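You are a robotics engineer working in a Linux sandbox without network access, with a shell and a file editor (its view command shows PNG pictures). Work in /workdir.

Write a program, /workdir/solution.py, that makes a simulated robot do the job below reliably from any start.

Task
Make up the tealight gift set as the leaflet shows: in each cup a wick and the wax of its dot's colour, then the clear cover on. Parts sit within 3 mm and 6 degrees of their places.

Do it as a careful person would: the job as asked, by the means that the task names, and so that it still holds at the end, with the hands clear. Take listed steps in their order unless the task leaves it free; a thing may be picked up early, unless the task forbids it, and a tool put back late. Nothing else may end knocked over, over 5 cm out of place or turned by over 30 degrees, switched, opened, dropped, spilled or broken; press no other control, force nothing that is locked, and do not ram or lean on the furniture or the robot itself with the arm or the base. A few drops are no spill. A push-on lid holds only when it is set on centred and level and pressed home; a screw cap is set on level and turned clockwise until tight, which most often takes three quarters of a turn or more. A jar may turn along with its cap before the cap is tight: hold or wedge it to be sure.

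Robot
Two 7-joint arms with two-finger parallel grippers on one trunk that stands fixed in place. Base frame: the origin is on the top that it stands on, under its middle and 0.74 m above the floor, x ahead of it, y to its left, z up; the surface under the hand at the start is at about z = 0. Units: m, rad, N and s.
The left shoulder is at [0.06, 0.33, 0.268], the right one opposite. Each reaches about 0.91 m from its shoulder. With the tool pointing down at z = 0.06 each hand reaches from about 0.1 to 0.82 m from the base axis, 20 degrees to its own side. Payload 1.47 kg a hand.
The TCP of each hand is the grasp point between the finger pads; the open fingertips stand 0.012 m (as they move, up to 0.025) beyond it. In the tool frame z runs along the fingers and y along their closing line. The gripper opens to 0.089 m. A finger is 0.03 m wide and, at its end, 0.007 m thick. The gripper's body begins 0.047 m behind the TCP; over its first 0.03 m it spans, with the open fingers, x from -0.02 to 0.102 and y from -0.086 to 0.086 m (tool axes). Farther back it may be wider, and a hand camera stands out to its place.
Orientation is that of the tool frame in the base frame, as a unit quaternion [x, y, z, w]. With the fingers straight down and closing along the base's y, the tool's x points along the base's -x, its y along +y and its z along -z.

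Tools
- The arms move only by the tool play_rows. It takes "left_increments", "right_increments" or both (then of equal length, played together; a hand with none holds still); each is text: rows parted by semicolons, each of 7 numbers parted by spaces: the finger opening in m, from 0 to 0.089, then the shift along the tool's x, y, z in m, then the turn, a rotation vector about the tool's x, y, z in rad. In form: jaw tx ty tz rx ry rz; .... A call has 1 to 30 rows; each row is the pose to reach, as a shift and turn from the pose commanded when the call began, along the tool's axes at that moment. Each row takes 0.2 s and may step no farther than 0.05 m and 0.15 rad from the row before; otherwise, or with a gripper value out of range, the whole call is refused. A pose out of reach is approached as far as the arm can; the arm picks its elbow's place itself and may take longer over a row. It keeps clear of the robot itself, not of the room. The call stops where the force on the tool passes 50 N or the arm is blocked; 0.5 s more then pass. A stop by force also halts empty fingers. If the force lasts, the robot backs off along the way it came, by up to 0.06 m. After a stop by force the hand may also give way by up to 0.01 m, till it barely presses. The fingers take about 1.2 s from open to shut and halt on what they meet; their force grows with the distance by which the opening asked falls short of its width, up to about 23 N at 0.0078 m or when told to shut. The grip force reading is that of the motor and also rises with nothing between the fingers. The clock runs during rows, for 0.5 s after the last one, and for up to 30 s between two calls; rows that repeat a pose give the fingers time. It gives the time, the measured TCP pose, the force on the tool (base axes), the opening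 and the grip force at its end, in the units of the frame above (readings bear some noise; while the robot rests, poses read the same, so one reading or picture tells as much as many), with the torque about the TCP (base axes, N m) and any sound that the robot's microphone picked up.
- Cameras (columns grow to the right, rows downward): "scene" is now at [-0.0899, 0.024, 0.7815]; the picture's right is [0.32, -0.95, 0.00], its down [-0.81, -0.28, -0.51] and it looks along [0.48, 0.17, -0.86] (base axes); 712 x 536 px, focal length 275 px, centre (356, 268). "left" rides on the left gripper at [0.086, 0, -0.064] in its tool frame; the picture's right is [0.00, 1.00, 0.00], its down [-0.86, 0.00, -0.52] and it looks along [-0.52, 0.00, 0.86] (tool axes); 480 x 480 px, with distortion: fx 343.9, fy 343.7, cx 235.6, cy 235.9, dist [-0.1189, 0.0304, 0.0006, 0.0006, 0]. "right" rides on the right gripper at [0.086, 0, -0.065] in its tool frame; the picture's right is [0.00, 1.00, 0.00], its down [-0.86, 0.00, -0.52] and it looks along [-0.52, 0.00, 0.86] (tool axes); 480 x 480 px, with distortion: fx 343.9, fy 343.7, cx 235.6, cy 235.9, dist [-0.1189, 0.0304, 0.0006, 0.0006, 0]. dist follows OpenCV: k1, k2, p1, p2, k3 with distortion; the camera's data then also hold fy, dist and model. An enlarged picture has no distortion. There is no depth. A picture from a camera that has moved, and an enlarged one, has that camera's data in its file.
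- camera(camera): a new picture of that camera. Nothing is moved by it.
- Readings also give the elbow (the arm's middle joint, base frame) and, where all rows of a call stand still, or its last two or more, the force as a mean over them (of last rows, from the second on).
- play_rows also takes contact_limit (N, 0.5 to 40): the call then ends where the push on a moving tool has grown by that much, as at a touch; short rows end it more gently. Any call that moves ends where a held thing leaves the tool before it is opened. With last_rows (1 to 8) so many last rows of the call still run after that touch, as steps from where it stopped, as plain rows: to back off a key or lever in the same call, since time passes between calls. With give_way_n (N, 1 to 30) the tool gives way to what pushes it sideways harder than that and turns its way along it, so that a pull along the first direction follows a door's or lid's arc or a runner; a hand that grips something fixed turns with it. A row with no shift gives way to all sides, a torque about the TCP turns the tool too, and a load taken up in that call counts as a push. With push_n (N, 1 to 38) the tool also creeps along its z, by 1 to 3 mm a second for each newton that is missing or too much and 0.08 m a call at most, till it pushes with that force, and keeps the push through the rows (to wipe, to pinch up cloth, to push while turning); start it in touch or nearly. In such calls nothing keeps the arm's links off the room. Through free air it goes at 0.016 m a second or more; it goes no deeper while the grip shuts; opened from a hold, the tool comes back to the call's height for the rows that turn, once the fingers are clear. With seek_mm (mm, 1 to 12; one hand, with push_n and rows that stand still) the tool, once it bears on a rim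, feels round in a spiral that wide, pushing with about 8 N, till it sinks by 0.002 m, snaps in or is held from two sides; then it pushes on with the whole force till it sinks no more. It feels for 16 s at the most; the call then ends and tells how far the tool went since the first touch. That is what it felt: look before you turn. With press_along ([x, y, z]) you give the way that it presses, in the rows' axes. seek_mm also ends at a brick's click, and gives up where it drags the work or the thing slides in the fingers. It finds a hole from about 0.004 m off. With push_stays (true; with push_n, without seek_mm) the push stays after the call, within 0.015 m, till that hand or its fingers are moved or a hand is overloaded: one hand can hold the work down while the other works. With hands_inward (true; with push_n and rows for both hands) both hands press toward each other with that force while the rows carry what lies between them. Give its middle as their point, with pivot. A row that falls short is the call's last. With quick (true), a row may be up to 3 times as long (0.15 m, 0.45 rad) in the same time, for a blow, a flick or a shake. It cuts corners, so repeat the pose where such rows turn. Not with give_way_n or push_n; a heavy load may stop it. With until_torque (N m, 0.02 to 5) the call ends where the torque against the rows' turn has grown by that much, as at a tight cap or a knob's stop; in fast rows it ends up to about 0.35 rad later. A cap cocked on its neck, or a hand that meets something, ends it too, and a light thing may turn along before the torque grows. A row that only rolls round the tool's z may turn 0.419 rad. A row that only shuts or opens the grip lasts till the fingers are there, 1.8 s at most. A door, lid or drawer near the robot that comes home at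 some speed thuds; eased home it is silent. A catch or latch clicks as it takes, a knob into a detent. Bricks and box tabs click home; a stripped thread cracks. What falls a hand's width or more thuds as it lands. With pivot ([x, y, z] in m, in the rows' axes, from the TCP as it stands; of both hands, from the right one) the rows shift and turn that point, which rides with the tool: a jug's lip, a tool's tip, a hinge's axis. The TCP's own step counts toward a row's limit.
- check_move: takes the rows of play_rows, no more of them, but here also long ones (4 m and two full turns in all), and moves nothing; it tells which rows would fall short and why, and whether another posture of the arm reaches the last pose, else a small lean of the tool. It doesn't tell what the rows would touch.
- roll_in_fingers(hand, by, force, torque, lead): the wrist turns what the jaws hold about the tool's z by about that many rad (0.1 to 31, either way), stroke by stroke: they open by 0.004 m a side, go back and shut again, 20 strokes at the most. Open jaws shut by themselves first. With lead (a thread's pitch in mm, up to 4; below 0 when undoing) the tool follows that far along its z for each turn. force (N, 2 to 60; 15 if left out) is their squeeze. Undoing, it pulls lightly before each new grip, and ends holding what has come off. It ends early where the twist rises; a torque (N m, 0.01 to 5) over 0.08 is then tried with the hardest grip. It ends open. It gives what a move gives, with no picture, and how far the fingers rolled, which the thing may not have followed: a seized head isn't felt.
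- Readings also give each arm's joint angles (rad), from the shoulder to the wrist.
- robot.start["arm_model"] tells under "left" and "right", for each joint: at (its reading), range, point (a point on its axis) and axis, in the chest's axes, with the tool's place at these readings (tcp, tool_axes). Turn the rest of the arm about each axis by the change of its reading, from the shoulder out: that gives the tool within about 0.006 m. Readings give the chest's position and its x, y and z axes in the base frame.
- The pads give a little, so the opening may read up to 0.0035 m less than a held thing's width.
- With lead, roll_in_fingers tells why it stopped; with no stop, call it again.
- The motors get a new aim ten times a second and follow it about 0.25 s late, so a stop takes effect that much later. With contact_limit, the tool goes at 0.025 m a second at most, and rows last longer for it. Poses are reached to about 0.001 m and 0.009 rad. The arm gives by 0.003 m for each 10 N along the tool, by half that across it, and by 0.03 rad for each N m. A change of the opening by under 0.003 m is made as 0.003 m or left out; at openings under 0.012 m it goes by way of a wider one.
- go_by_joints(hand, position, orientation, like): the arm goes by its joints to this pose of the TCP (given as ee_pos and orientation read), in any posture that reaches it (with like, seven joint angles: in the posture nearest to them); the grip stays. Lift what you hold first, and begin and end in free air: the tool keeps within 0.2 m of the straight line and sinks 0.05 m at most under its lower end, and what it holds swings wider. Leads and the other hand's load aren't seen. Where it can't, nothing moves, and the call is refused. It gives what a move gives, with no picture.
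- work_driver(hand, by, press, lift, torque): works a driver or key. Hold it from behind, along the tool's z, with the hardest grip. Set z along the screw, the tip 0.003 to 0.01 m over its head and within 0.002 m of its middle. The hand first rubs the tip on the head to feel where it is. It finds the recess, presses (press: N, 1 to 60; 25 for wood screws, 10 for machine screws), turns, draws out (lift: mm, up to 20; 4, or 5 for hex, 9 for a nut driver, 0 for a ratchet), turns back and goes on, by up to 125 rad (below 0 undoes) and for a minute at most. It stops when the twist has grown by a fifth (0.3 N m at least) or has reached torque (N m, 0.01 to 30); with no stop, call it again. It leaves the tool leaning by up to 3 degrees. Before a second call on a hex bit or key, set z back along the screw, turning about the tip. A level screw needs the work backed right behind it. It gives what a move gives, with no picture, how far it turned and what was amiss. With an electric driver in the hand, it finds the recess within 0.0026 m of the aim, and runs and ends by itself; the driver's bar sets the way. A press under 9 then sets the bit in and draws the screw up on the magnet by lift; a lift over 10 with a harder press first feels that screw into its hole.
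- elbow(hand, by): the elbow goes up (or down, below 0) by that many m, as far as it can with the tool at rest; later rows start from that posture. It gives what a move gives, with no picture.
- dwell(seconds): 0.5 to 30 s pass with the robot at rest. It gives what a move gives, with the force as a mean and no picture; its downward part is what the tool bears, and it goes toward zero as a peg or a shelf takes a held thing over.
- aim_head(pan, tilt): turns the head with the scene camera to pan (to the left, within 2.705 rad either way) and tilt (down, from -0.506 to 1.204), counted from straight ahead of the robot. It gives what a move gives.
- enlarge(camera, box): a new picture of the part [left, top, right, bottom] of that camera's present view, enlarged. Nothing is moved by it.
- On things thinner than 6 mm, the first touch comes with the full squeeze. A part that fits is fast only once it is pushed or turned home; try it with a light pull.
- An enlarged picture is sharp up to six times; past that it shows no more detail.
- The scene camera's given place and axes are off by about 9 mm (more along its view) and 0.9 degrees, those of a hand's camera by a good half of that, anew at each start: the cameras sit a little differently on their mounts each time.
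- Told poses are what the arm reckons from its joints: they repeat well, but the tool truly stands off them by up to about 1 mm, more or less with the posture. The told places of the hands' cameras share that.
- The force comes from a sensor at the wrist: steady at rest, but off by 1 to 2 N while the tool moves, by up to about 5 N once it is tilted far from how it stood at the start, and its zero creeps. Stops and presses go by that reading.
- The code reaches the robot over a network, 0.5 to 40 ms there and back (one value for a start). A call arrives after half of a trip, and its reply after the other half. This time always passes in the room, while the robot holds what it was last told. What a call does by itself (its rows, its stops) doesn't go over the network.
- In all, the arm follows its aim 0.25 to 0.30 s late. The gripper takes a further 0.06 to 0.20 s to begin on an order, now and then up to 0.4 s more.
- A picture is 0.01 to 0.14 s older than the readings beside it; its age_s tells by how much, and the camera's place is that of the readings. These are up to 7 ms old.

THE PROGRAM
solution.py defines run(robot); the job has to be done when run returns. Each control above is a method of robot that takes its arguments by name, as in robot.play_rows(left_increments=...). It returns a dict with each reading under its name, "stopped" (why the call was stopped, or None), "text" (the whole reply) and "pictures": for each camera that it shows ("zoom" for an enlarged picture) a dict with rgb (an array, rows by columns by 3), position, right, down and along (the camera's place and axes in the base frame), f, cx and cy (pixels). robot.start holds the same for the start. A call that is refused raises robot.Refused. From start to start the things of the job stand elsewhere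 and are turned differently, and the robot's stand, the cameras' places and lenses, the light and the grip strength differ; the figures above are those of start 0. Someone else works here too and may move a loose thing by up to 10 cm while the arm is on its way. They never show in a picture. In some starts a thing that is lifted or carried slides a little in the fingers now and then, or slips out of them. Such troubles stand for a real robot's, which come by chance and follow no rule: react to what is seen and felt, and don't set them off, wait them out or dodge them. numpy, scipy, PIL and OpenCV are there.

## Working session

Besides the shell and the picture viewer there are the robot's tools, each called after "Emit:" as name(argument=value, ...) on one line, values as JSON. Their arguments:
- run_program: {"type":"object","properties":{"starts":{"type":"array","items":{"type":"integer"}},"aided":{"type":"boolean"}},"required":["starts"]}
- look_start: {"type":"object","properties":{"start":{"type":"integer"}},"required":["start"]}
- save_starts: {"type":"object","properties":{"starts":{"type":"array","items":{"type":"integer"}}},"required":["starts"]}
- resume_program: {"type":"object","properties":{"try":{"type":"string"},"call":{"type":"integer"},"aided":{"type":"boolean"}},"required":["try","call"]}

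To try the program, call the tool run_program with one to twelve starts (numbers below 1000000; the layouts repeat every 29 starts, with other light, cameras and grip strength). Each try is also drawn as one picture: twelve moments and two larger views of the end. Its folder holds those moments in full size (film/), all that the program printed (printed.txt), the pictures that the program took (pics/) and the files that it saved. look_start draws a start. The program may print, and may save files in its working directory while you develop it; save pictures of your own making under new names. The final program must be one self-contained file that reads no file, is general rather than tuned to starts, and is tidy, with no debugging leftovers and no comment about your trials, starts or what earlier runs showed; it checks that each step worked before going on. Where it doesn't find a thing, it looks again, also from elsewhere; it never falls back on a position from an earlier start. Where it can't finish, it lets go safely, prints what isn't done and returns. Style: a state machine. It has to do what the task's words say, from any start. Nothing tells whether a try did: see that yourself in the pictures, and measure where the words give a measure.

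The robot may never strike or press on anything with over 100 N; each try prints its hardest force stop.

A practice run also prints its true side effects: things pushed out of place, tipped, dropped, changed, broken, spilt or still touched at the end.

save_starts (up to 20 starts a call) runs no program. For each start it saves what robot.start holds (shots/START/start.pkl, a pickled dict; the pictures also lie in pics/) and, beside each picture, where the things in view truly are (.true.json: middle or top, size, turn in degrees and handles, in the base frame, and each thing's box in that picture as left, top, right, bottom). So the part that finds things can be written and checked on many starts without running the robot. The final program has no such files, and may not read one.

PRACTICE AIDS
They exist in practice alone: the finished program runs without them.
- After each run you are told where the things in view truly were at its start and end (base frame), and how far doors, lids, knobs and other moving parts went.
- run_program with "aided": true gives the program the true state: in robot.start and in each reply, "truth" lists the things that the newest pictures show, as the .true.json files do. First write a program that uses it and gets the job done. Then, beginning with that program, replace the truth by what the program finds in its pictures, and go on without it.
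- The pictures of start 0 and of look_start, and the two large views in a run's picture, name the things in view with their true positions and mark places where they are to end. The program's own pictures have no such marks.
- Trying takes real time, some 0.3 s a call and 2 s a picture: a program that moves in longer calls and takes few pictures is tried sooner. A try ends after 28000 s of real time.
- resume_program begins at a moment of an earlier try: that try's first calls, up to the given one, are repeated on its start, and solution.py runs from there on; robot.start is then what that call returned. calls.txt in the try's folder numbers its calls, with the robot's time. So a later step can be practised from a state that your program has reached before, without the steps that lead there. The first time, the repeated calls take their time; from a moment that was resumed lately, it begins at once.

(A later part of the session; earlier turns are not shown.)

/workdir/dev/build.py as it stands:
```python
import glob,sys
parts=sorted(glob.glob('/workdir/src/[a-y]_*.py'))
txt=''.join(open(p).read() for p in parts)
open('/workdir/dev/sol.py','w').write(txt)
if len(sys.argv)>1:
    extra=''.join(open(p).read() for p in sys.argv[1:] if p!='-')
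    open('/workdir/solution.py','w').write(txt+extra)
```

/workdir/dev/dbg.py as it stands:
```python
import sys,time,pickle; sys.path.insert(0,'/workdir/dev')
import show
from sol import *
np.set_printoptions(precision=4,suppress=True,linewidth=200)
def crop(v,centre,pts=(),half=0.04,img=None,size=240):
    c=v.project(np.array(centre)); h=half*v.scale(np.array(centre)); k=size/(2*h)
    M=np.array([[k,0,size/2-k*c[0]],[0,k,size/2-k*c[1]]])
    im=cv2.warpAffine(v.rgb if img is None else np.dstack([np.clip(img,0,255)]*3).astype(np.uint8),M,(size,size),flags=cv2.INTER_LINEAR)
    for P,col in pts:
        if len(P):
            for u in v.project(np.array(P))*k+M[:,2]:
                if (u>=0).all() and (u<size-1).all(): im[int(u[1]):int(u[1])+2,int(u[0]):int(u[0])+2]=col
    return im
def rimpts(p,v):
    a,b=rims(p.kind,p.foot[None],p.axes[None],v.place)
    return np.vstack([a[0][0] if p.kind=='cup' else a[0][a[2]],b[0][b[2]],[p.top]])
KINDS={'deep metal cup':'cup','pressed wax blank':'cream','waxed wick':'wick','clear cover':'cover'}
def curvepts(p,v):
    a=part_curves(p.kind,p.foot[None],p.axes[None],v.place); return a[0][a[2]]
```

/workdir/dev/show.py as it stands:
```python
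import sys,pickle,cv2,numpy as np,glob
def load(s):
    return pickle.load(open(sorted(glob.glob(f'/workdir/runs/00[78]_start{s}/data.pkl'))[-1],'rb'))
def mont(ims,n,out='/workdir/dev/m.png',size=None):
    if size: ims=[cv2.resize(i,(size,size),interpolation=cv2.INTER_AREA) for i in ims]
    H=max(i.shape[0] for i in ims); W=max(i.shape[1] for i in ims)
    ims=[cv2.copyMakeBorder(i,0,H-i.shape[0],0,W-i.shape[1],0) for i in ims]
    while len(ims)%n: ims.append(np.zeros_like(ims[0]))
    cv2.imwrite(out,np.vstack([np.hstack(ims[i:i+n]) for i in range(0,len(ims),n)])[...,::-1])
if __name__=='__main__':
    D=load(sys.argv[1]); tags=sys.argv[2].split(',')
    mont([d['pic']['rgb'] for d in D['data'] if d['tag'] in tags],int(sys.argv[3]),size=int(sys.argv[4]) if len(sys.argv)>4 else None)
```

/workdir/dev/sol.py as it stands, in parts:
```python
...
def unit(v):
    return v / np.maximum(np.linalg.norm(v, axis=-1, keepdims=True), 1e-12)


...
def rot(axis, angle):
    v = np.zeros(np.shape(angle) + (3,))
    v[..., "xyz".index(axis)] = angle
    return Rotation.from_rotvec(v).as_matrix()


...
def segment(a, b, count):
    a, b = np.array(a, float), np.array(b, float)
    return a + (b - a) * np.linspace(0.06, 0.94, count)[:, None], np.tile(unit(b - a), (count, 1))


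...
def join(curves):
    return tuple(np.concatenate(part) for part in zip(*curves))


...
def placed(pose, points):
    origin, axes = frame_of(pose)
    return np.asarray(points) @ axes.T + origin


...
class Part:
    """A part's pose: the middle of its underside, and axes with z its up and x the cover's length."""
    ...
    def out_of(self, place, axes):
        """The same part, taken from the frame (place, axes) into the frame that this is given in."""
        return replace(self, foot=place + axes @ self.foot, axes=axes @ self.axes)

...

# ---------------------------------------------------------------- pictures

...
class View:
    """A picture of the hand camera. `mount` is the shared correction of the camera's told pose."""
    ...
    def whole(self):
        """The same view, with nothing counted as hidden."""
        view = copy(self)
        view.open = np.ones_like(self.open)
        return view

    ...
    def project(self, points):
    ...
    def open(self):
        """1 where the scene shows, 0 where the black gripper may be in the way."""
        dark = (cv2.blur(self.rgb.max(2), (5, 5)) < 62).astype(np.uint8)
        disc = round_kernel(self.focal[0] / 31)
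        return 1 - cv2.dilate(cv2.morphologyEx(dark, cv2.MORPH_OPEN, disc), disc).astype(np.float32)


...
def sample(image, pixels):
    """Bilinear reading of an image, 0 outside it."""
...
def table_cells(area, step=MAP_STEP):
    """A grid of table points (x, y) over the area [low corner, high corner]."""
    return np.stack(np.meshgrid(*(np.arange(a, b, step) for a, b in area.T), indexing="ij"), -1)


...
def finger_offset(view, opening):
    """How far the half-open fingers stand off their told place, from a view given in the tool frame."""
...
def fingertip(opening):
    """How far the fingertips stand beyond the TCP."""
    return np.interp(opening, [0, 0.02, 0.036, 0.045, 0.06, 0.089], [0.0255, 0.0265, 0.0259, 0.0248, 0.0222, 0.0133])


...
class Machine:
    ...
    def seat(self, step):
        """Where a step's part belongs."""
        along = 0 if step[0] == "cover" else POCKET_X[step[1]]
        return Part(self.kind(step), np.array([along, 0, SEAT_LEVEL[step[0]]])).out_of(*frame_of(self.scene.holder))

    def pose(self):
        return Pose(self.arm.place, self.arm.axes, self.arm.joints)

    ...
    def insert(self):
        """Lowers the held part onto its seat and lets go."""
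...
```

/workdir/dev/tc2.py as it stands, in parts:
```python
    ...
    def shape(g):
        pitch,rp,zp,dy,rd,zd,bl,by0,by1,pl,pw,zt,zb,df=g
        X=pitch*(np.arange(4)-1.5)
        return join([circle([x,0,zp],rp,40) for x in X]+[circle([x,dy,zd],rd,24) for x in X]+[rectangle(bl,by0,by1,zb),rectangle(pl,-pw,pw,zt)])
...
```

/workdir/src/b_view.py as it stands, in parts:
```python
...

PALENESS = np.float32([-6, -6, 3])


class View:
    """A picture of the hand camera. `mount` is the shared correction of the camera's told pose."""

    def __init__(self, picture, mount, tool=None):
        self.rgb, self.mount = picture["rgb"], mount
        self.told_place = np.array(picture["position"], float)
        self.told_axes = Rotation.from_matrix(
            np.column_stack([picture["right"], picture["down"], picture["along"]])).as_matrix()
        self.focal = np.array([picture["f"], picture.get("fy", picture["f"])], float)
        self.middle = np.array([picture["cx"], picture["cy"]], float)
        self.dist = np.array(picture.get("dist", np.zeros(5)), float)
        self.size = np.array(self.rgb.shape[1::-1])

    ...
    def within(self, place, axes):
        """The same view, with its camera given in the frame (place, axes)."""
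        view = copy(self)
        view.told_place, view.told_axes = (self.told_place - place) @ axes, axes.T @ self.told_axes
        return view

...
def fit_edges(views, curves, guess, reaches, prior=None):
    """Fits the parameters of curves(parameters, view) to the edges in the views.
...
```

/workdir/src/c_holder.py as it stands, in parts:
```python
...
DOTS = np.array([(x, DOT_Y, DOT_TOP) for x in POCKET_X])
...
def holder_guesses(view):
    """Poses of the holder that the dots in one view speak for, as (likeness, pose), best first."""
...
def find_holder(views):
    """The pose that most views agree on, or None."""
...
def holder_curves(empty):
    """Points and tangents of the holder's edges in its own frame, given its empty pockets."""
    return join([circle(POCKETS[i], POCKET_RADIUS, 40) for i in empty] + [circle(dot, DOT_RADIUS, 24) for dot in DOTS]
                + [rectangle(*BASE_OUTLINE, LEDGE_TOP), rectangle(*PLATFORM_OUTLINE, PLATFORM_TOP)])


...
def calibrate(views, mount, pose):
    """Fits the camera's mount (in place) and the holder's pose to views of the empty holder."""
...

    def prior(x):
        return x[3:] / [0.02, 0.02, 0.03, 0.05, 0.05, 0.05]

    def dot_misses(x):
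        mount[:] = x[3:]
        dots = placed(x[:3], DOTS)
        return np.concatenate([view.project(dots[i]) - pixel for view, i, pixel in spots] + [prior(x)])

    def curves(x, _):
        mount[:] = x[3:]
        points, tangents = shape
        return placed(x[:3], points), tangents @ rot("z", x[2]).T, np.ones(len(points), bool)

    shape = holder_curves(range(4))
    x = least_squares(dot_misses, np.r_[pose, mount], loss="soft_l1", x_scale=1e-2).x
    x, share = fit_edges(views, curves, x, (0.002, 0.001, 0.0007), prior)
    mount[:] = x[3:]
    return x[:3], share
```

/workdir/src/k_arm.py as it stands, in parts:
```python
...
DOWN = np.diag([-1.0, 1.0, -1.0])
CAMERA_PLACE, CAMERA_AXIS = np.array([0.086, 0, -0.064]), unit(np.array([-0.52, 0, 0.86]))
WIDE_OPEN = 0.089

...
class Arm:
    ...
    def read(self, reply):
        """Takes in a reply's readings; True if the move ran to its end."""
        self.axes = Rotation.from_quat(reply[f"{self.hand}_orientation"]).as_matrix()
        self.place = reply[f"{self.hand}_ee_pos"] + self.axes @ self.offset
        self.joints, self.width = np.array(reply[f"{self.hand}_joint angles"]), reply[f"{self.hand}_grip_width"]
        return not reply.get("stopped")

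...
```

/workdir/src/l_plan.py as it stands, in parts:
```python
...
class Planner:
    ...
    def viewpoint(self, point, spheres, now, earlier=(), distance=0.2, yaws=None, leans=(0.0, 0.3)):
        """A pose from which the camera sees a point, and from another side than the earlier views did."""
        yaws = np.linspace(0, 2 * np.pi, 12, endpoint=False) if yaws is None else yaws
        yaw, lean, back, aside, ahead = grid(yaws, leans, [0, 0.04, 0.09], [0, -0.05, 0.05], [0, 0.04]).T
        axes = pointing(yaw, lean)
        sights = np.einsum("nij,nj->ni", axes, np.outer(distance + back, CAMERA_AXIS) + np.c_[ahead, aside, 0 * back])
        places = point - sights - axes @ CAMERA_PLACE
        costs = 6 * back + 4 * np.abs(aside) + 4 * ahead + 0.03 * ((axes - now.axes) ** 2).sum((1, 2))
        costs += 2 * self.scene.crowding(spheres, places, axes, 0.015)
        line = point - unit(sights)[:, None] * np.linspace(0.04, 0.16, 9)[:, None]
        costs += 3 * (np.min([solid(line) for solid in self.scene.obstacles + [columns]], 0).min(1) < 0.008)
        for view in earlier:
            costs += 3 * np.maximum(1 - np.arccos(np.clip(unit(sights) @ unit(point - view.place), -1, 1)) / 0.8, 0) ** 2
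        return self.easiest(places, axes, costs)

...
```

View /workdir/runs/010_start13/film.png

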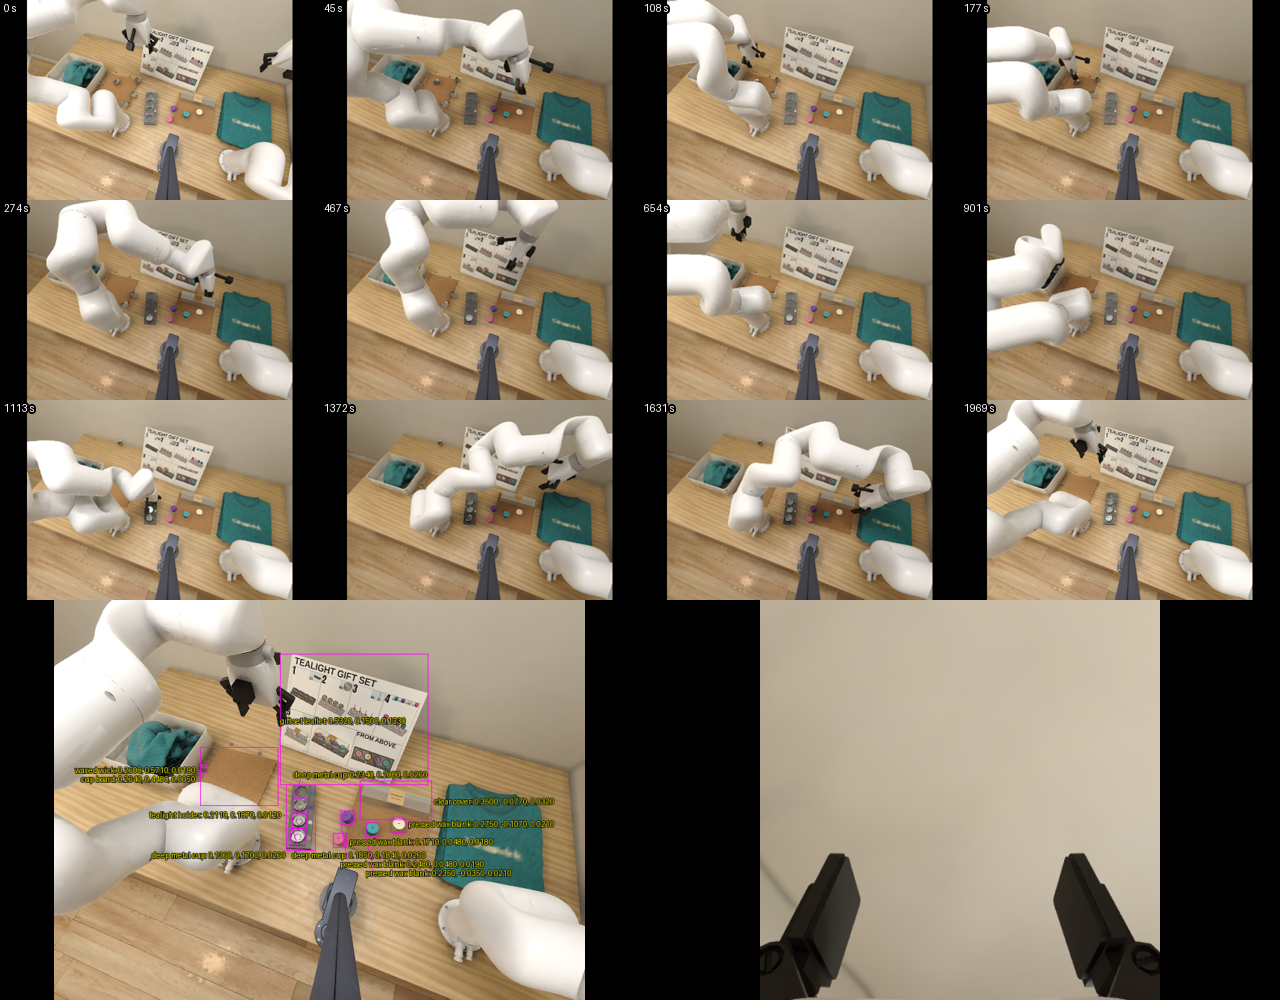

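```bash
cd /workdir && cat > dev/twall.py <<'E'
import sys; sys.path.insert(0,'dev')
from dbg import *
ims=[]
for s in range(29):
    S=pickle.load(open(f'shots/{s}/start.pkl','rb'))
    v=View(S['pictures']['scene'],np.zeros(6))
    cells=table_cells(np.array([[-0.2,-0.8],[0.9,1.2]]),0.005)
    im=sample(v.rgb,v.project(np.dstack([cells,np.zeros(cells.shape[:2])])))[::-1,::-1].copy()
    for x in (0.6,0.7,0.8):
        im[int(round(im.shape[0]-1-(x+0.2)/0.005)),::4]=(255,0,0)
    cv2.putText(im,str(s),(5,15),0,0.5,(0,0,255),1)
    ims.append(im)
show.mont(ims[:20],4)
E
python3 dev/twall.py
```

```text
(no output)
```

View /workdir/dev/m.png

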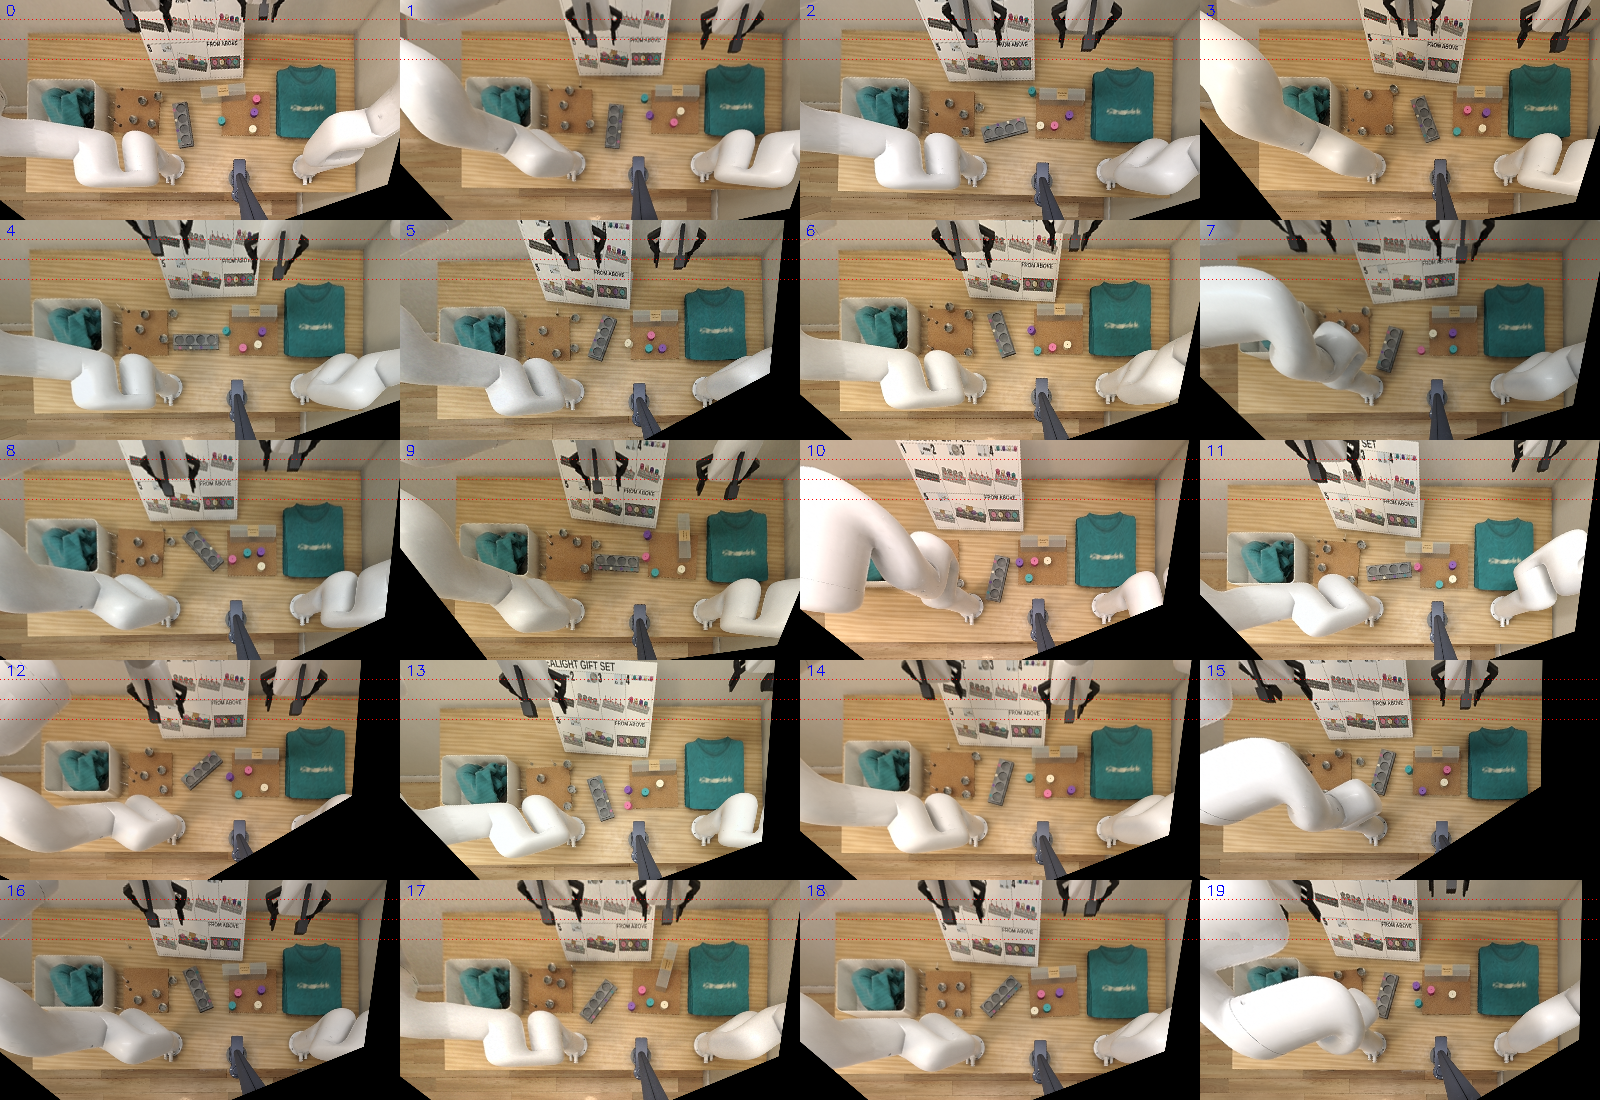

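```bash
cd /workdir && python3 -c "
import pickle,numpy as np
np.set_printoptions(precision=1,suppress=True,linewidth=200)
D=pickle.load(open('runs/010_start21/data.pkl','rb'))
for d in D['data']:
    if d['state'] in('carry','calibrate') or d['call']<130:
        print(d['state'],d['step'],[(((np.array(p['pic']['position'])-p['p'])@p['R']+(d['offset']))*1000).round(1).tolist() for p in d['pics']][:6], [p['pic'].get('age_s') for p in d['pics']][:2])
" | head -40; cat runs/010_start21/pics/*left.json | head -c 900
```

```text
make_room None [] []
survey None [[86.9, -0.9, -64.6], [86.8, -1.0, -64.9], [86.9, -1.0, -64.8], [87.1, -1.2, -64.7], [86.7, -1.0, -64.8], [87.1, -0.9, -64.3]] [0.041, 0.034]
calibrate None [[86.3, -0.9, -64.9], [86.6, -1.0, -64.9], [87.2, -0.0, -65.0], [86.4, 1.0, -65.0], [85.7, 1.3, -65.0], [85.8, 1.5, -65.0]] [0.02, 0.034]
take_stock None [[87.0, 1.0, -64.7], [86.3, -1.2, -64.7]] [0.048, 0.028]
choose None [] []
locate ('cup', 0) [[87.1, -1.1, -64.6], [87.6, 0.3, -65.0]] [0.045, 0.022]
grasp ('cup', 0) [[87.1, 0.5, -65.0]] [0.044]
carry ('cup', 0) [[87.5, 0.5, -65.4], [87.5, 0.5, -65.5]] [0.039, 0.046]
insert ('cup', 0) [] []
verify ('cup', 0) [[87.1, 1.0, -64.8], [85.6, -1.2, -65.1]] [0.049, 0.037]
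choose ('cup', 0) [] []
recover ('cup', 1) [] []
survey ('cup', 1) [[87.2, -0.8, -64.4], [86.8, -1.0, -64.3], [87.0, -1.0, -64.3], [86.9, -0.9, -64.4], [86.8, -0.9, -64.2], [86.8, -1.1, -64.8]] [0.035, 0.035]
carry ('cup', 1) [[87.5, 0.6, -64.5], [87.5, 0.6, -64.7]] [0.024, 0.041]
carry ('cup', 2) [[85.3, -0.3, -64.9], [85.3, -0.3, -64.9]] [0.05, 0.036]
carry ('cup', 2) [[85.8, -0.6, -64.2], [85.8, -0.6, -64.2]] [0.039, 0.046]
carry ('cup', 3) [[85.2, -0.6, -64.7], [85.2, -0.6, -64.7]] [0.051, 0.035]
carry ('wick', 0) [[87.1, 0.2, -65.2], [87.1, 0.2, -65.3]] [0.028, 0.028]
carry ('wick', 1) [[87.2, 0.3, -65.0], [87.0, 0.3, -64.8]] [0.036, 0.046]
carry ('wick', 2) [[86.8, -1.5, -64.9], [86.7, -1.7, -64.9]] [0.036, 0.036]
carry ('wick', 2) [[85.8, 1.1, -64.8], [85.9, 1.1, -64.8]] [0.026, 0.046]
carry ('wick', 3) [] []
carry ('wick', 3) [[86.9, -1.0, -64.7], [86.8, -1.2, -64.8]] [0.02, 0.02]
carry ('wax', 0) [[87.0, -0.0, -65.1], [87.0, 0.1, -65.2]] [0.04, 0.05]
carry ('wax', 1) [[87.4, 0.8, -65.0], [87.4, 0.9, -65.1]] [0.029, 0.029]
carry ('wax', 2) [[85.5, -0.6, -64.9], [85.5, -0.6, -64.8]] [0.05, 0.027]
carry ('wax', 2) [[84.9, -0.5, -65.0], [84.9, -0.6, -65.0]] [0.052, 0.029]
carry ('wax', 2) [[87.4, 0.7, -65.0], [87.2, 0.6, -65.7]] [0.039, 0.049]
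carry ('wax', 3) [[85.4, -0.5, -64.7], [85.3, -0.6, -64.9]] [0.021, 0.051]
carry ('cover', None) [[87.3, 0.6, -64.9], [87.1, 1.0, -65.0]] [0.051, 0.037]
{"position": [0.3081, 0.4223, 0.3722], "right": [-0.0023, 1.0, -0.001], "down": [0.8554, 0.0024, 0.518], "along": [0.518, 0.0004, -0.8554], "f": 343.9, "cx": 235.6, "cy": 235.9, "fy": 343.7, "dist": [-0.1189, 0.0304, 0.0006, 0.0006, 0], "model": "radial", "age_s": 0.033}{"position": [0.2718, 0.6995, 0.2904], "right": [-1.0, -0.0044, 0.0002], "down": [-0.0044, 0.9956, 0.0935], "along": [-0.0006, 0.0935, -0.9956], "f": 343.9, "cx": 235.6, "cy": 235.9, "fy": 343.7, "dist": [-0.1189, 0.0304, 0.0006, 0.0006, 0], "model": "radial", "age_s": 0.041}{"position": [0.3812, 0.5997, 0.2909], "right": [-1.0, -0.001, -0.0019], "down": [-0.0012, 0.9958, 0.0912], "along": [0.0017, 0.0912, -0.9958], "f": 343.9, "cx": 235.6, "cy": 235.9, "fy": 343.7, "dist": [-0.1189, 0.0304, 0.0006, 0.0006, 0], "model": "radial", "age_s": 0.034}{"position": [0.271, 0.5002, 0.2907], "right": [-1.0, -0.0017, -0.0036], "down
```

```bash
cd /workdir && cat > dev/tcam.py <<'E'
import pickle,numpy as np,glob
from scipy.spatial.transform import Rotation as Ro
np.set_printoptions(precision=2,suppress=True,linewidth=200)
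for f in sorted(glob.glob('runs/010_*/data.pkl')):
    D=pickle.load(open(f,'rb'))
    P=[(p,d['offset']) for d in D['data'] if d['state']!='calibrate' for p in d['pics'] if not p['box']]
    if len(P)<20: continue
    A=np.vstack([np.c_[p['R'],np.eye(3)] for p,o in P]); b=np.concatenate([np.array(p['pic']['position'])-(p['p']-p['R']@o) for p,o in P])
    x=np.linalg.lstsq(A,b,rcond=None)[0]; r=(A@x-b).reshape(-1,3)
    Rm=Ro.from_matrix([p['R'].T@np.column_stack([p['pic'][k] for k in('right','down','along')]) for p,o in P])
    dv=(Rm*Rm.mean().inv()).as_rotvec()
    print(f,len(P),x*1000,'res',r.std(0)*1000,'ang std mrad',dv.std(0)*1000,D['start']['chest position'],D['start']['chest axes'], Rm.mean().as_rotvec()*1000)
E
python3 dev/tcam.py
```

```text
runs/010_start13/data.pkl 327 [ 86.32   0.02 -64.7    0.28  -1.53   0.17] res [0.17 0.18 0.17] ang std mrad [1.03 1.32 0.83] [0.0, 0.0002, 0.2679] [[1.0, 0.0, 0.0], [0.0, 1.0, 0.0], [0.0, 0.0, 1.0]] [-425.97 -425.88 1528.3 ]
runs/010_start20/data.pkl 43 [ 86.39  -0.02 -64.79   1.18  -0.91   0.05] res [0.2  0.17 0.17] ang std mrad [0.73 0.76 0.8 ] [0.0, -0.0, 0.268] [[1.0, 0.0004, 0.0], [-0.0004, 1.0, 0.0], [0.0, 0.0, 1.0]] [-425.66 -425.59 1527.76]
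runs/010_start21/data.pkl 153 [ 86.32   0.03 -64.56   1.03  -0.49   0.26] res [0.17 0.18 0.18] ang std mrad [1.71 1.71 0.89] [-0.0002, -0.0, 0.2679] [[1.0, 0.0, 0.0], [0.0, 1.0, 0.0], [0.0, 0.0, 1.0]] [-425.6  -425.3  1527.43]
runs/010_start22/data.pkl 102 [ 86.35   0.02 -64.78   1.26   0.86   0.09] res [0.16 0.16 0.16] ang std mrad [1.47 1.5  0.81] [0.0002, 0.0, 0.2681] [[1.0, 0.0, 0.0], [0.0, 1.0, 0.0], [0.0, 0.0, 1.0]] [-426.85 -425.77 1526.93]
runs/010_start24/data.pkl 214 [ 86.33   0.   -64.76   0.95   1.41   0.11] res [0.17 0.17 0.18] ang std mrad [1.06 1.36 0.73] [0.0001, -0.0, 0.2679] [[1.0, 0.0004, 0.0], [-0.0004, 1.0, 0.0], [0.0, 0.0, 1.0]] [-425.97 -426.05 1529.04]
runs/010_start8/data.pkl 216 [ 86.3   -0.01 -64.71  -0.92  -0.82   0.12] res [0.17 0.15 0.15] ang std mrad [1.06 1.17 0.8 ] [-0.0001, 0.0001, 0.2678] [[1.0, 0.0004, 0.0], [-0.0004, 1.0, 0.0], [0.0, 0.0, 1.0]] [-425.81 -426.06 1528.24]
```

```bash
cd /workdir && cat >> dev/tcam.py <<'E'
    from scipy.optimize import least_squares
    RT=Ro.from_matrix([p['R'] for p,o in P]); RC=Ro.from_matrix([np.column_stack([p['pic'][k] for k in('right','down','along')]) for p,o in P]); M=Rm.mean()
    f=lambda x:((Ro.from_rotvec(x[:3])*RT*M*Ro.from_rotvec(x[3:])).inv()*RC).as_rotvec().ravel()*1000
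    s=least_squares(f,np.zeros(6)); print('   W',s.x[:3]*1000,'res',s.fun.std(),'M',(M*Ro.from_rotvec(s.x[3:])).as_matrix().round(4).tolist())
    # position with rotation about origin
    A=np.vstack([np.c_[p['R'],np.eye(3),-np.cross(np.eye(3),p['p']).T] for p,o in P]); x=np.linalg.lstsq(A,b,rcond=None)[0]; print('   pos',x*1000,(A@x-b).std()*1000)
    Z=[(d['pics'][0]['pic'],d['pics'][1]['pic']) for d in D['data'] if d['state']=='carry' and len(d['pics'])>1][:1]
    for a,z in Z: print('   ',a['along'],z['along'],a['right'],z['right'],z['f'],z['cx'],z['cy'],z.get('fy'))
E
python3 dev/tcam.py | grep -v ^runs
```

```text
   W [1.1  0.51 0.24] res 0.8207021522437657 M [[-0.0, -0.8559, -0.5171], [1.0, -0.0, 0.0], [-0.0, -0.5171, 0.8559]]
   pos [ 86.32   0.02 -64.7    0.28  -1.55   0.21   0.06  -0.07  -0.03] 0.17220375002219904
    [-0.32  0.56 -0.77] [-0.32  0.56 -0.77] [-0.87 -0.5  -0.  ] [-0.87 -0.5  -0.  ] 589.5 239.6 28.5 None
   W [-0.49  0.43  0.88] res 0.6698763273919995 M [[-0.0001, -0.856, -0.517], [1.0, 0.0, -0.0002], [0.0002, -0.517, 0.856]]
   pos [ 86.37  -0.02 -64.75   1.26  -0.96   0.02   0.11   0.35  -0.1 ] 0.1765565249527446
   W [-1.8  -0.94  1.72] res 0.8622283131677047 M [[-0.0004, -0.8559, -0.5171], [1.0, -0.0004, -0.0001], [-0.0001, -0.5171, 0.8559]]
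   pos [ 86.32   0.03 -64.56   1.04  -0.46   0.18  -0.07   0.19   0.06] 0.17420872409709706
    [-0.72  0.19 -0.66] [-0.72  0.19 -0.66] [-0.25 -0.97  0.  ] [-0.25 -0.97  0.  ] 589.5 239.6 28.5 None
   W [1.29 1.57 2.04] res 0.7716413423328229 M [[-0.0005, -0.8559, -0.5171], [1.0, -0.0005, -0.0002], [-0.0001, -0.5171, 0.8559]]
   pos [ 86.35   0.02 -64.79   1.23   0.87   0.11  -0.04  -0.16   0.04] 0.1601826086602968
    [-0.52 -0.   -0.86] [-0.52 -0.   -0.86] [-0. -1.  0.] [-0. -1.  0.] 589.5 239.6 28.5 None
   W [ 1.18  0.41 -0.38] res 0.8095967076586825 M [[-0.0002, -0.8559, -0.5171], [1.0, -0.0001, -0.0001], [0.0, -0.5171, 0.8559]]
   pos [ 86.32   0.   -64.75   0.96   1.4    0.13   0.06   0.03  -0.01] 0.17355044855353072
    [-0.64 -0.   -0.77] [-0.64 -0.   -0.77] [ 0. -1. -0.] [ 0. -1. -0.] 589.5 239.6 28.5 None
   W [ 0.92 -0.73  0.33] res 0.7709399871229321 M [[-0.0001, -0.8559, -0.5171], [1.0, -0.0001, -0.0001], [0.0, -0.5171, 0.8559]]
   pos [ 86.3   -0.01 -64.71  -0.92  -0.82   0.11  -0.04  -0.03  -0.02] 0.15873285453608563
```

```bash
cd /workdir && cat > dev/tslide.py <<'E'
import sys; sys.path.insert(0,'dev')
from dbg import *
import glob
np.set_printoptions(precision=1)
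NM={'cup':'deep metal cup','wick':'waxed wick','cover':'clear cover'}
for f in sorted(glob.glob('runs/010_*/data.pkl')):
    D=pickle.load(open(f,'rb')); L=D['data']
    P=[(p,d['offset']) for d in L if d['state']!='calibrate' for p in d['pics'] if not p['box']]
    A=np.vstack([np.c_[p['R'],np.eye(3)] for p,o in P]); b=np.concatenate([np.array(p['pic']['position'])-(p['p']-p['R']@o) for p,o in P])
    dd=np.linalg.lstsq(A,b,rcond=None)[0][3:]
    print(f,L[-1]['offset']*1000)
    for g,c in zip(L,L[1:]):
        if g['state']=='grasp' and c['state']=='carry' and c['pics']:
            h=Part(*c['held']); p=c['pics'][0]; Rg=g['pics'][0]['R']
            w=h.out_of(p['p'],p['R']); T=[t for t in p['truth'] if t['name']==NM.get(h.kind,'pressed wax blank')]
            if not T: continue
            t=min(T,key=lambda t:np.linalg.norm(w.middle-t['centre']))
            true=(t['centre']-p['p'])@p['R']; exp=h.middle-(dd@Rg)*[1,0,1]
            print('  ',h.kind,(true-exp)*1000,'tilt',t['tilt'],round(np.degrees(w.tilt)),'lean',round(np.degrees(np.arccos(-p['R'][2,2]))))
E
python3 dev/tslide.py
```

```text
runs/010_start13/data.pkl [-1.2  1.3 -1.6]
   cup [-0.7 -1.7 -0.6] tilt 0 0 lean 9
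   cup [-0.2 -1.3 -0.2] tilt 0 0 lean 26
   cup [-1.1 -1.6  0.7] tilt 1 0 lean 0
runs/010_start20/data.pkl [0. 0. 0.]
runs/010_start21/data.pkl [-1.9  1.6  0.6]
   cup [-0.7 -2.  -0.6] tilt 2 0 lean 17
   cup [-1.3 -1.5 -0.5] tilt 1 0 lean 8
   cup [-0.3 -1.3 -0. ] tilt 0 0 lean 0
   cup [-0.6 -2.2 -0.4] tilt 0 0 lean 9
   wick [-0.3 -1.7 -0.3] tilt 1 0 lean 17
   wick [-0.  -2.1 -0.9] tilt 0 0 lean 9
   wick [-0.4 -1.6 -0.6] tilt 0 0 lean 0
   wick [ 0.  -1.5  0.1] tilt 0 0 lean 0
   pink [-1.  -2.1  0.2] tilt 0 0 lean 17
   cream [-0.8 -1.9 -0.6] tilt 0 0 lean 8
   purple [-1.6 -2.  -0.3] tilt 0 0 lean 0
   teal [-1.4 -1.4 -0.5] tilt 0 0 lean 0
   cover [-1.2 -1.9 -0.1] tilt 0 0 lean 8
runs/010_start22/data.pkl [ 1.8  0.1 -1.4]
   cup [ 0.1  0.3 -3.6] tilt 1 0 lean 0
   cup [-0.7  0.7  0.2] tilt 1 0 lean 17
   cup [-2.4 -0.1  0.7] tilt 3 0 lean 0
   cup [-0.8 -0.2  0.2] tilt 1 0 lean 0
   wick [ 1.   0.3 -0.5] tilt 0 0 lean 0
   wick [ 0.7  0.3 -0.1] tilt 0 0 lean 0/workdir/dev/tslide.py:19: RuntimeWarning: invalid value encountered in arccos
  print('  ',h.kind,(true-exp)*1000,'tilt',t['tilt'],round(np.degrees(w.tilt)),'lean',round(np.degrees(np.arccos(-p['R'][2,2]))))
Traceback (most recent call last):
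  File "/workdir/dev/tslide.py", line 19, in <module>
    print('  ',h.kind,(true-exp)*1000,'tilt',t['tilt'],round(np.degrees(w.tilt)),'lean',round(np.degrees(np.arccos(-p['R'][2,2]))))
                                                                                        ~~~~~^^^^^^^^^^^^^^^^^^^^^^^^^^^^^^^^^^^^^
ValueError: cannot convert float NaN to integer
```

```bash
cd /workdir && cp -r src dev/src_bak2 && python3 - <<'E'
import re
p='src/b_view.py'; s=open(p).read()
old=s[s.index('    """A picture of the hand camera.'):s.index('        self.focal = np')]
new='''    """A picture of the hand camera, with the tool's told pose. `mount` is the shared correction of the camera's seat."""

    def __init__(self, picture, place, axes, mount):
        self.rgb, self.mount = picture["rgb"], mount
        self.told_place, self.told_axes = place + axes @ CAMERA_PLACE, axes @ CAMERA_AXES
'''
s=s.replace(old,new)
s=s.replace('PALENESS = np.float32([-6, -6, 3])\n','''CAMERA_PLACE = np.array([0.086, 0, -0.0645])
CAMERA_AXES = rot("y", -0.5434) @ rot("z", np.pi / 2)
PALENESS = np.float32([-6, -6, 3])
''')
open(p,'w').write(s)
p='src/k_arm.py'; s=open(p).read()
s=s.replace('CAMERA_PLACE, CAMERA_AXIS = np.array([0.086, 0, -0.064]), unit(np.array([-0.52, 0, 0.86]))\n','')
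open(p,'w').write(s)
p='src/l_plan.py'; s=open(p).read()
s=s.replace('CAMERA_AXIS','CAMERA_AXES[:, 2]')
open(p,'w').write(s)
p='src/c_holder.py'; s=open(p).read()
old=s[s.index('    def prior(x):\n        return x[3:] / [0.02'):]
new='''    def prior(x):
        return x[3:] / [0.006, 0.006, 0.006, 0.015, 0.015, 0.015]

    def dot_misses(x):
        mount[:] = x[3:]
        dots = placed(x[:3], DOTS)
        misses = np.concatenate([view.project(dots[i]) - pixel for view, i, pixel in spots])
        return np.r_[np.arcsinh(misses), prior(x)]

    def curves(x, _):
        mount[:] = x[3:]
        points, tangents = shape
        return placed(x[:3], points), tangents @ rot("z", x[2]).T, np.ones(len(points), bool)

    if len(spots) < 8:
        return pose, 0.0
    shape = holder_curves(range(4))
    x = least_squares(dot_misses, np.r_[pose, np.zeros(6)], x_scale=1e-2).x
    x, share = fit_edges(views, curves, x, (0.002, 0.001, 0.0007), lambda x: 0.3 * prior(x))
    mount[:] = x[3:]
    return x[:3], share
'''
s=s.replace(old,new)
open(p,'w').write(s)
E
python3 dev/build.py; cat > dev/data.py <<'E'
import sys; sys.path.insert(0,'/workdir/dev')
from dbg import *
import glob,os
def rv(p,mount,off=0):
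    pic=dict(p['pic'])
    if pic['rgb'].ndim<3: pic['rgb']=cv2.imdecode(pic['rgb'],1)
    return View(pic,p['p']-p['R']@(np.zeros(3)+off),p['R'],mount)
def run(name): return pickle.load(open(f'/workdir/runs/{name}/data.pkl','rb'))
E
cat > dev/tcal.py <<'E'
from data import *
np.set_printoptions(precision=2)
print(CAMERA_AXES)
for s in range(29):
    S=pickle.load(open(f'shots/{s}/start.pkl','rb')); R=Rotation.from_quat(S['left_orientation']).as_matrix(); pic=S['pictures']['left']
    a=(np.array(pic['position'])-S['left_ee_pos'])@R-CAMERA_PLACE
    if np.abs(a).max()>0.002 or abs(np.array(pic['along'])@R@CAMERA_AXES[:,2]-1)>1e-4: print('odd',s,a)
OUT={}
def do(name,sw,cal,half,truth):
    mount=np.zeros(6); V=[rv(p,mount) for p in sw]; h=find_holder(V)
    W=[v for v in V if holder_guesses(v)]+[rv(p,mount) for p in cal]
    t=time.time(); h,share=calibrate(W,mount,h)
    off=finger_offset(rv(half,mount).within(half['p'],half['R']),half['w']) if half else np.zeros(3)
    c=placed(h,np.array([0,-0.00495,0.012]))
    print(name,'share',round(share,2),'mount',mount*1000,'off',off*1000,'err',(c-truth['centre'])[:2]*1000,round(time.time()-t,1),flush=True)
    OUT[name]=(mount,h,off)
for f in sorted(glob.glob('runs/008_*'))+sorted(glob.glob('runs/010_*')):
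    name=f[5:]; D=run(name)
    if '008' in f:
        g=lambda tag:[d for d in D['data'] if d['tag']==tag]
        do(name,g('survey'),g('cal')[::2]+g('cal')[-1:],g('half')[0],[t for t in D['things'] if 'holder' in t['name']][0])
    else:
        L=D['data']; i=[i for i,d in enumerate(L) if d['state']=='calibrate'][0]
        cal=[p for p in L[i]['pics'] if not p['box']]; half=[p for d in L if d['state']=='calibrate' for p in d['pics'] if p['box']]
        do(name,L[i-1]['pics'],cal,half[0] if half else None,[t for p in L[i-1]['pics'] for t in p['truth'] if 'holder' in t['name']][0])
pickle.dump(OUT,open('dev/cal2.pkl','wb'))
E
python3 dev/tcal.py
```

```text
[[ 0.   -0.86 -0.52]
 [ 1.    0.    0.  ]
 [ 0.   -0.52  0.86]]
008_start1 share 0.84 mount [-4.71 -5.09 -7.23  0.95 -2.17 -3.09] off [ 1.1   0.55 -2.1 ] err [ 0.04 -0.28] 0.6
008_start10 share 0.8 mount [ 1.49 -2.77 -6.26  2.32  0.44 -8.09] off [-1.85  0.05  1.4 ] err [ 0.67 -0.14] 0.7
008_start11 share 0.86 mount [ 3.54 -3.02 -2.22 -3.7   1.57  2.73] off [ 0.95 -0.55 -1.8 ] err [-0.03  0.35] 0.5
008_start13 share 0.82 mount [-0.42  2.33 -0.76  4.08  2.3   7.24] off [-2.75 -0.2   2.6 ] err [ 0.14 -0.71] 0.6
008_start15 share 0.84 mount [-3.73 -4.75 -0.86 -2.14  8.59 -1.38] off [ 0.3   0.8  -1.75] err [-0.93  0.6 ] 1.0
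008_start21 share 0.88 mount [ 0.69 -2.81  1.39 -1.13  4.69  4.32] off [ 0.1  -0.85 -1.  ] err [-0.24  0.25] 1.1
008_start22 share 0.86 mount [  2.95  -3.35   3.64  -1.87  -1.22 -11.41] off [ 0.35 -0.4  -1.6 ] err [0.21 0.26] 0.9
008_start24 share 0.88 mount [  4.21   1.27   5.03   0.12   4.54 -10.21] off [ 0.15 -0.7  -1.4 ] err [ 0.19 -0.46] 1.3
008_start25 share 0.85 mount [-4.28  0.52 -5.25 -7.17 -4.78  4.08] off [ 0.6   1.1  -2.05] err [-0.39  0.05] 0.9
008_start27 share 0.71 mount [ 2.55  3.32  6.08  9.65 -7.15 -3.01] off [ 2.45  0.45 -4.6 ] err [-0.5  -0.36] 1.3
008_start28 share 0.76 mount [ 0.13 -1.07  3.41 -1.67 -3.15  4.43] off [ 0.35  1.7  -0.95] err [-0.06 -0.89] 1.1
008_start9 share 0.7 mount [ -0.2    2.15 -10.27   7.46   3.59  -8.79] off [ 0.2   0.35 -1.45] err [0.42 0.63] 1.1
010_start13 share 0.83 mount [-0.82  2.28 -0.68  4.4   3.5   7.02] off [ 0.2  0.7 -1.2] err [ 0.15 -0.69] 0.6
010_start20 share 0.79 mount [  88.81 -173.72  -10.08    1.64   11.88    0.18] off [0. 0. 0.] err [ -89.83 -172.02] 0.2
010_start21 share 0.76 mount [ 1.53 -1.74  1.49  1.88  1.98  3.37] off [-0.7   1.8  -1.25] err [-0.54  0.71] 0.8
010_start22 share 0.84 mount [  2.33  -3.38   3.57  -2.12   1.49 -12.7 ] off [ 0.6  -0.9  -1.95] err [0.06 0.24] 1.0
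010_start24 share 0.81 mount [  4.11   1.     5.16  -1.19   5.22 -10.79] off [ 0.6  -0.7  -1.75] err [ 0.24 -0.4 ] 1.2
010_start8 share 0.68 mount [-3.47 -2.31 -4.    4.68  2.25  0.38] off [ 0.25 -1.4  -1.05] err [0.22 0.81] 1.2
```

```bash
cd /workdir && cat > dev/tfo.py <<'E'
from data import *
C=pickle.load(open('dev/cal2.pkl','rb')); ims=[]
for name in ['008_start21','010_start21','008_start13','010_start13','008_start27','010_start8']:
    D=run(name); mount,h,off=C[name]
    half=[d for d in D['data'] if d['tag']=='half'][0] if '008' in name else [p for d in D['data'] if d['state']=='calibrate' for p in d['pics'] if p['box']][0]
    v=rv(half,mount).within(half['p'],half['R']); w=half['w']; tip=fingertip(w)
    pts=np.vstack([segment(*((0.015, side * (w / 2 + y[i]), tip - z[i]) for i in (0, 1)), 8)[0] for side,(y,z) in product((-1,1),(((0.003, 0.006), (0.0019, 0.0019)), ((0.0062, 0.0062), (0.006, 0.017)),((0.0118, 0.0118), (0.025, 0.036))))])
    print(name,w,off,v.rgb.shape)
    im=crop(v,[0.015,0,0.012],[(pts,(255,0,0)),(pts+off,(0,255,0))],0.04,size=520); ims.append(im)
show.mont(ims,3)
E
python3 dev/tfo.py
```

```text
008_start21 0.0399 [ 0.0001 -0.0009 -0.001 ] (480, 480, 3)
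010_start21 0.0403 [-0.0007  0.0018 -0.0013] (480, 480, 3)
008_start13 0.0401 [-0.0028 -0.0002  0.0026] (480, 480, 3)
010_start13 0.0395 [ 0.0002  0.0007 -0.0012] (480, 480, 3)
008_start27 0.0399 [ 0.0024  0.0005 -0.0046] (480, 480, 3)
010_start8 0.0403 [ 0.0003 -0.0014 -0.0011] (480, 480, 3)
```

View /workdir/dev/m.png

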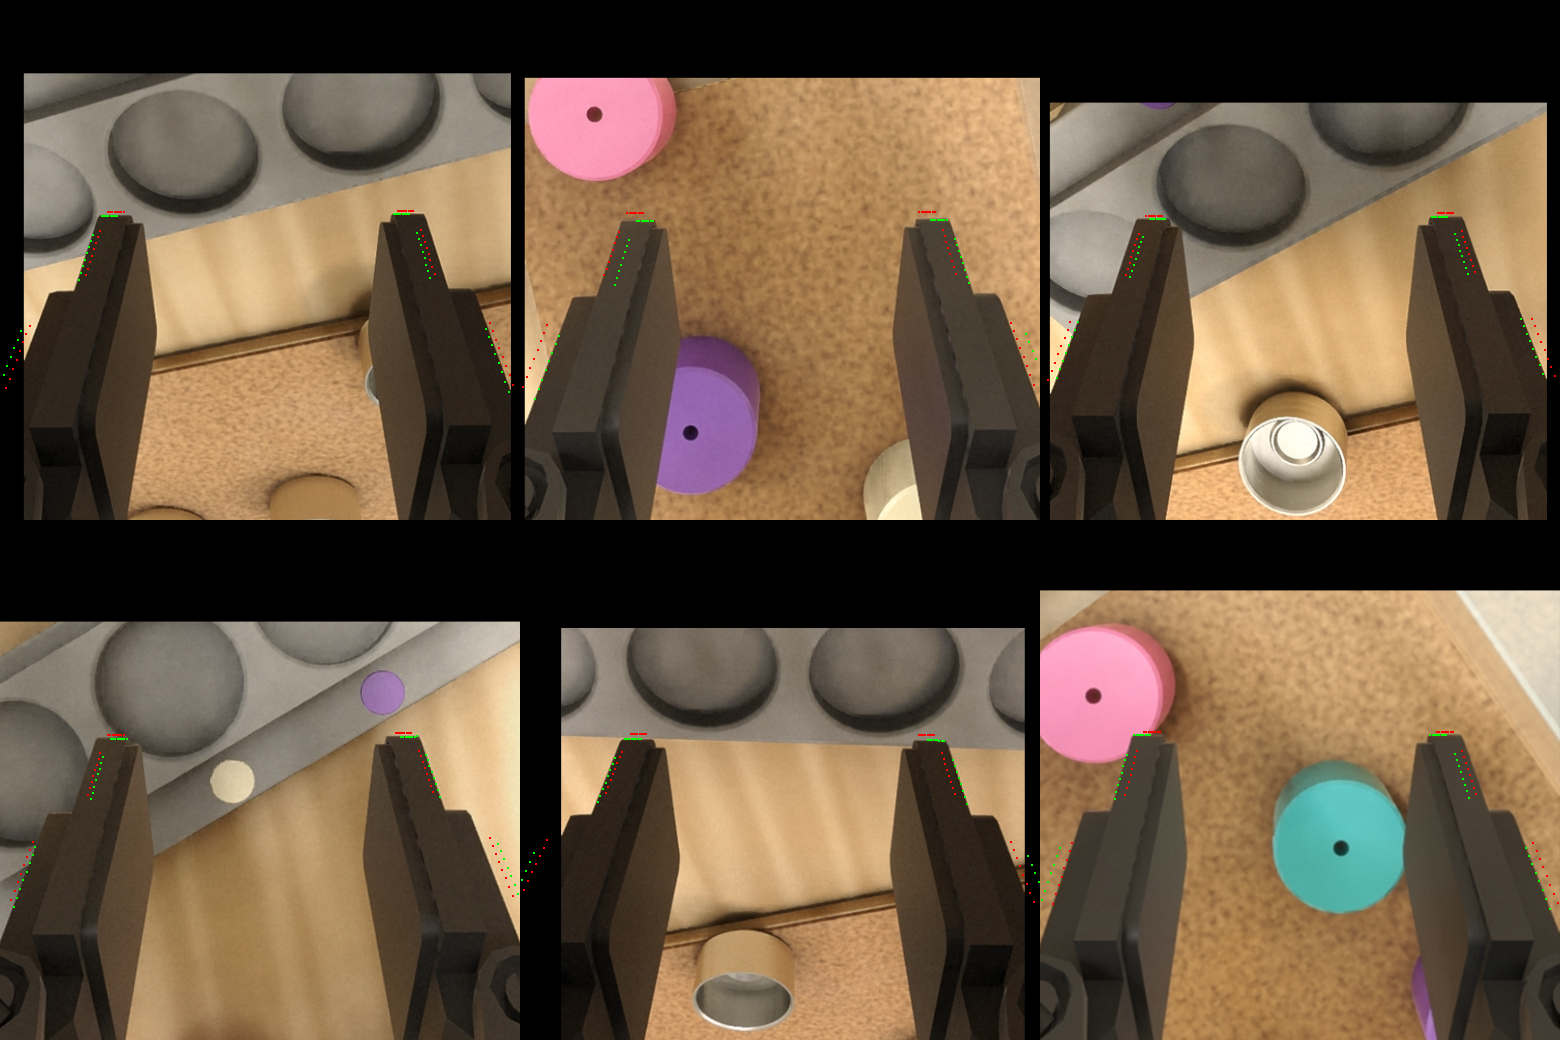

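```bash
cd /workdir && cat > dev/tfo.py <<'E'
from data import *
np.set_printoptions(precision=2)
C=pickle.load(open('dev/cal2.pkl','rb')); ims=[]; X=[]
for name in C:
    if name=='010_start20': continue
    D=run(name); mount,h,off=C[name]
    half=[d for d in D['data'] if d['tag']=='half'][0] if '008' in name else [p for d in D['data'] if d['state']=='calibrate' for p in d['pics'] if p['box']][0]
    v=rv(half,mount).within(half['p'],half['R']).whole(); w=half['w']; tip=fingertip(w)
    def curves(x,_):
        a,b,c,e,dy=x
        L=[]
        for s in(-1,1):
            L+= [segment((0.015,dy+s*(w/2+0.003),tip-b),(0.015,dy+s*(w/2+0.006),tip-b),8),
                 segment((0.015,dy+s*(w/2+a),tip-0.006),(0.015,dy+s*(w/2+a),tip-0.015),12),
                 segment((-0.015,dy+s*(w/2+c),tip-0.008),(-0.015,dy+s*(w/2+c),tip-0.02),12),
                 segment((0.012,dy+s*(w/2+e),tip-0.003),(-0.01,dy+s*(w/2+e),tip-0.003),12)]
        P,T=join(L); return P,T,np.ones(len(P),bool)
    x,share=fit_edges([v],curves,[0.0072,0.0032,0,0,0],(0.0015,0.001,0.0005,0.0004))
    print(name,w,x*1000,round(share,2)); X.append(x)
    ims.append(crop(v,[0.015,0,0.012],[(curves(x,v)[0],(0,255,0))],0.036,size=520))
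print(np.mean(X,0)*1000,np.std(X,0)*1000)
show.mont(ims[2:4]+ims[-1:],3)
E
python3 dev/tfo.py
```

```text
008_start1 0.04 [ 7.28  2.76  0.11 -0.02 -0.12] 0.99
008_start10 0.0401 [ 7.19  2.72  0.05 -0.12 -0.09] 1.0
008_start11 0.0399 [7.41 2.6  0.2  0.04 0.24] 1.0
008_start13 0.0401 [ 7.21  2.88  0.05 -0.09 -0.1 ] 1.0
008_start15 0.0402 [ 7.12  3.32  0.02 -0.02  0.02] 1.0
008_start21 0.0399 [7.34 2.84 0.18 0.03 0.16] 1.0
008_start22 0.04 [7.25 3.14 0.09 0.01 0.4 ] 1.0
008_start24 0.04 [ 7.23  3.11  0.13 -0.    0.22] 1.0
008_start25 0.04 [7.29 3.18 0.12 0.05 0.24] 1.0
008_start27 0.0399 [7.28 3.5  0.16 0.16 0.24] 1.0
008_start28 0.0401 [ 7.36  2.49  0.15 -0.06  0.58] 1.0
008_start9 0.04 [ 7.26  3.01  0.12 -0.   -0.66] 0.99
010_start13 0.0395 [ 7.3   2.72  0.11 -0.07 -0.32] 0.99
010_start21 0.0403 [7.06 3.95 0.05 0.01 0.73] 1.0
010_start22 0.04 [7.34 3.14 0.17 0.08 0.14] 1.0
010_start24 0.04 [7.34 2.87 0.21 0.05 0.22] 1.0
010_start8 0.0403 [ 7.38  2.66  0.22  0.05 -0.3 ] 1.0
[7.27 2.99 0.13 0.01 0.09] [0.09 0.36 0.06 0.07 0.33]
```

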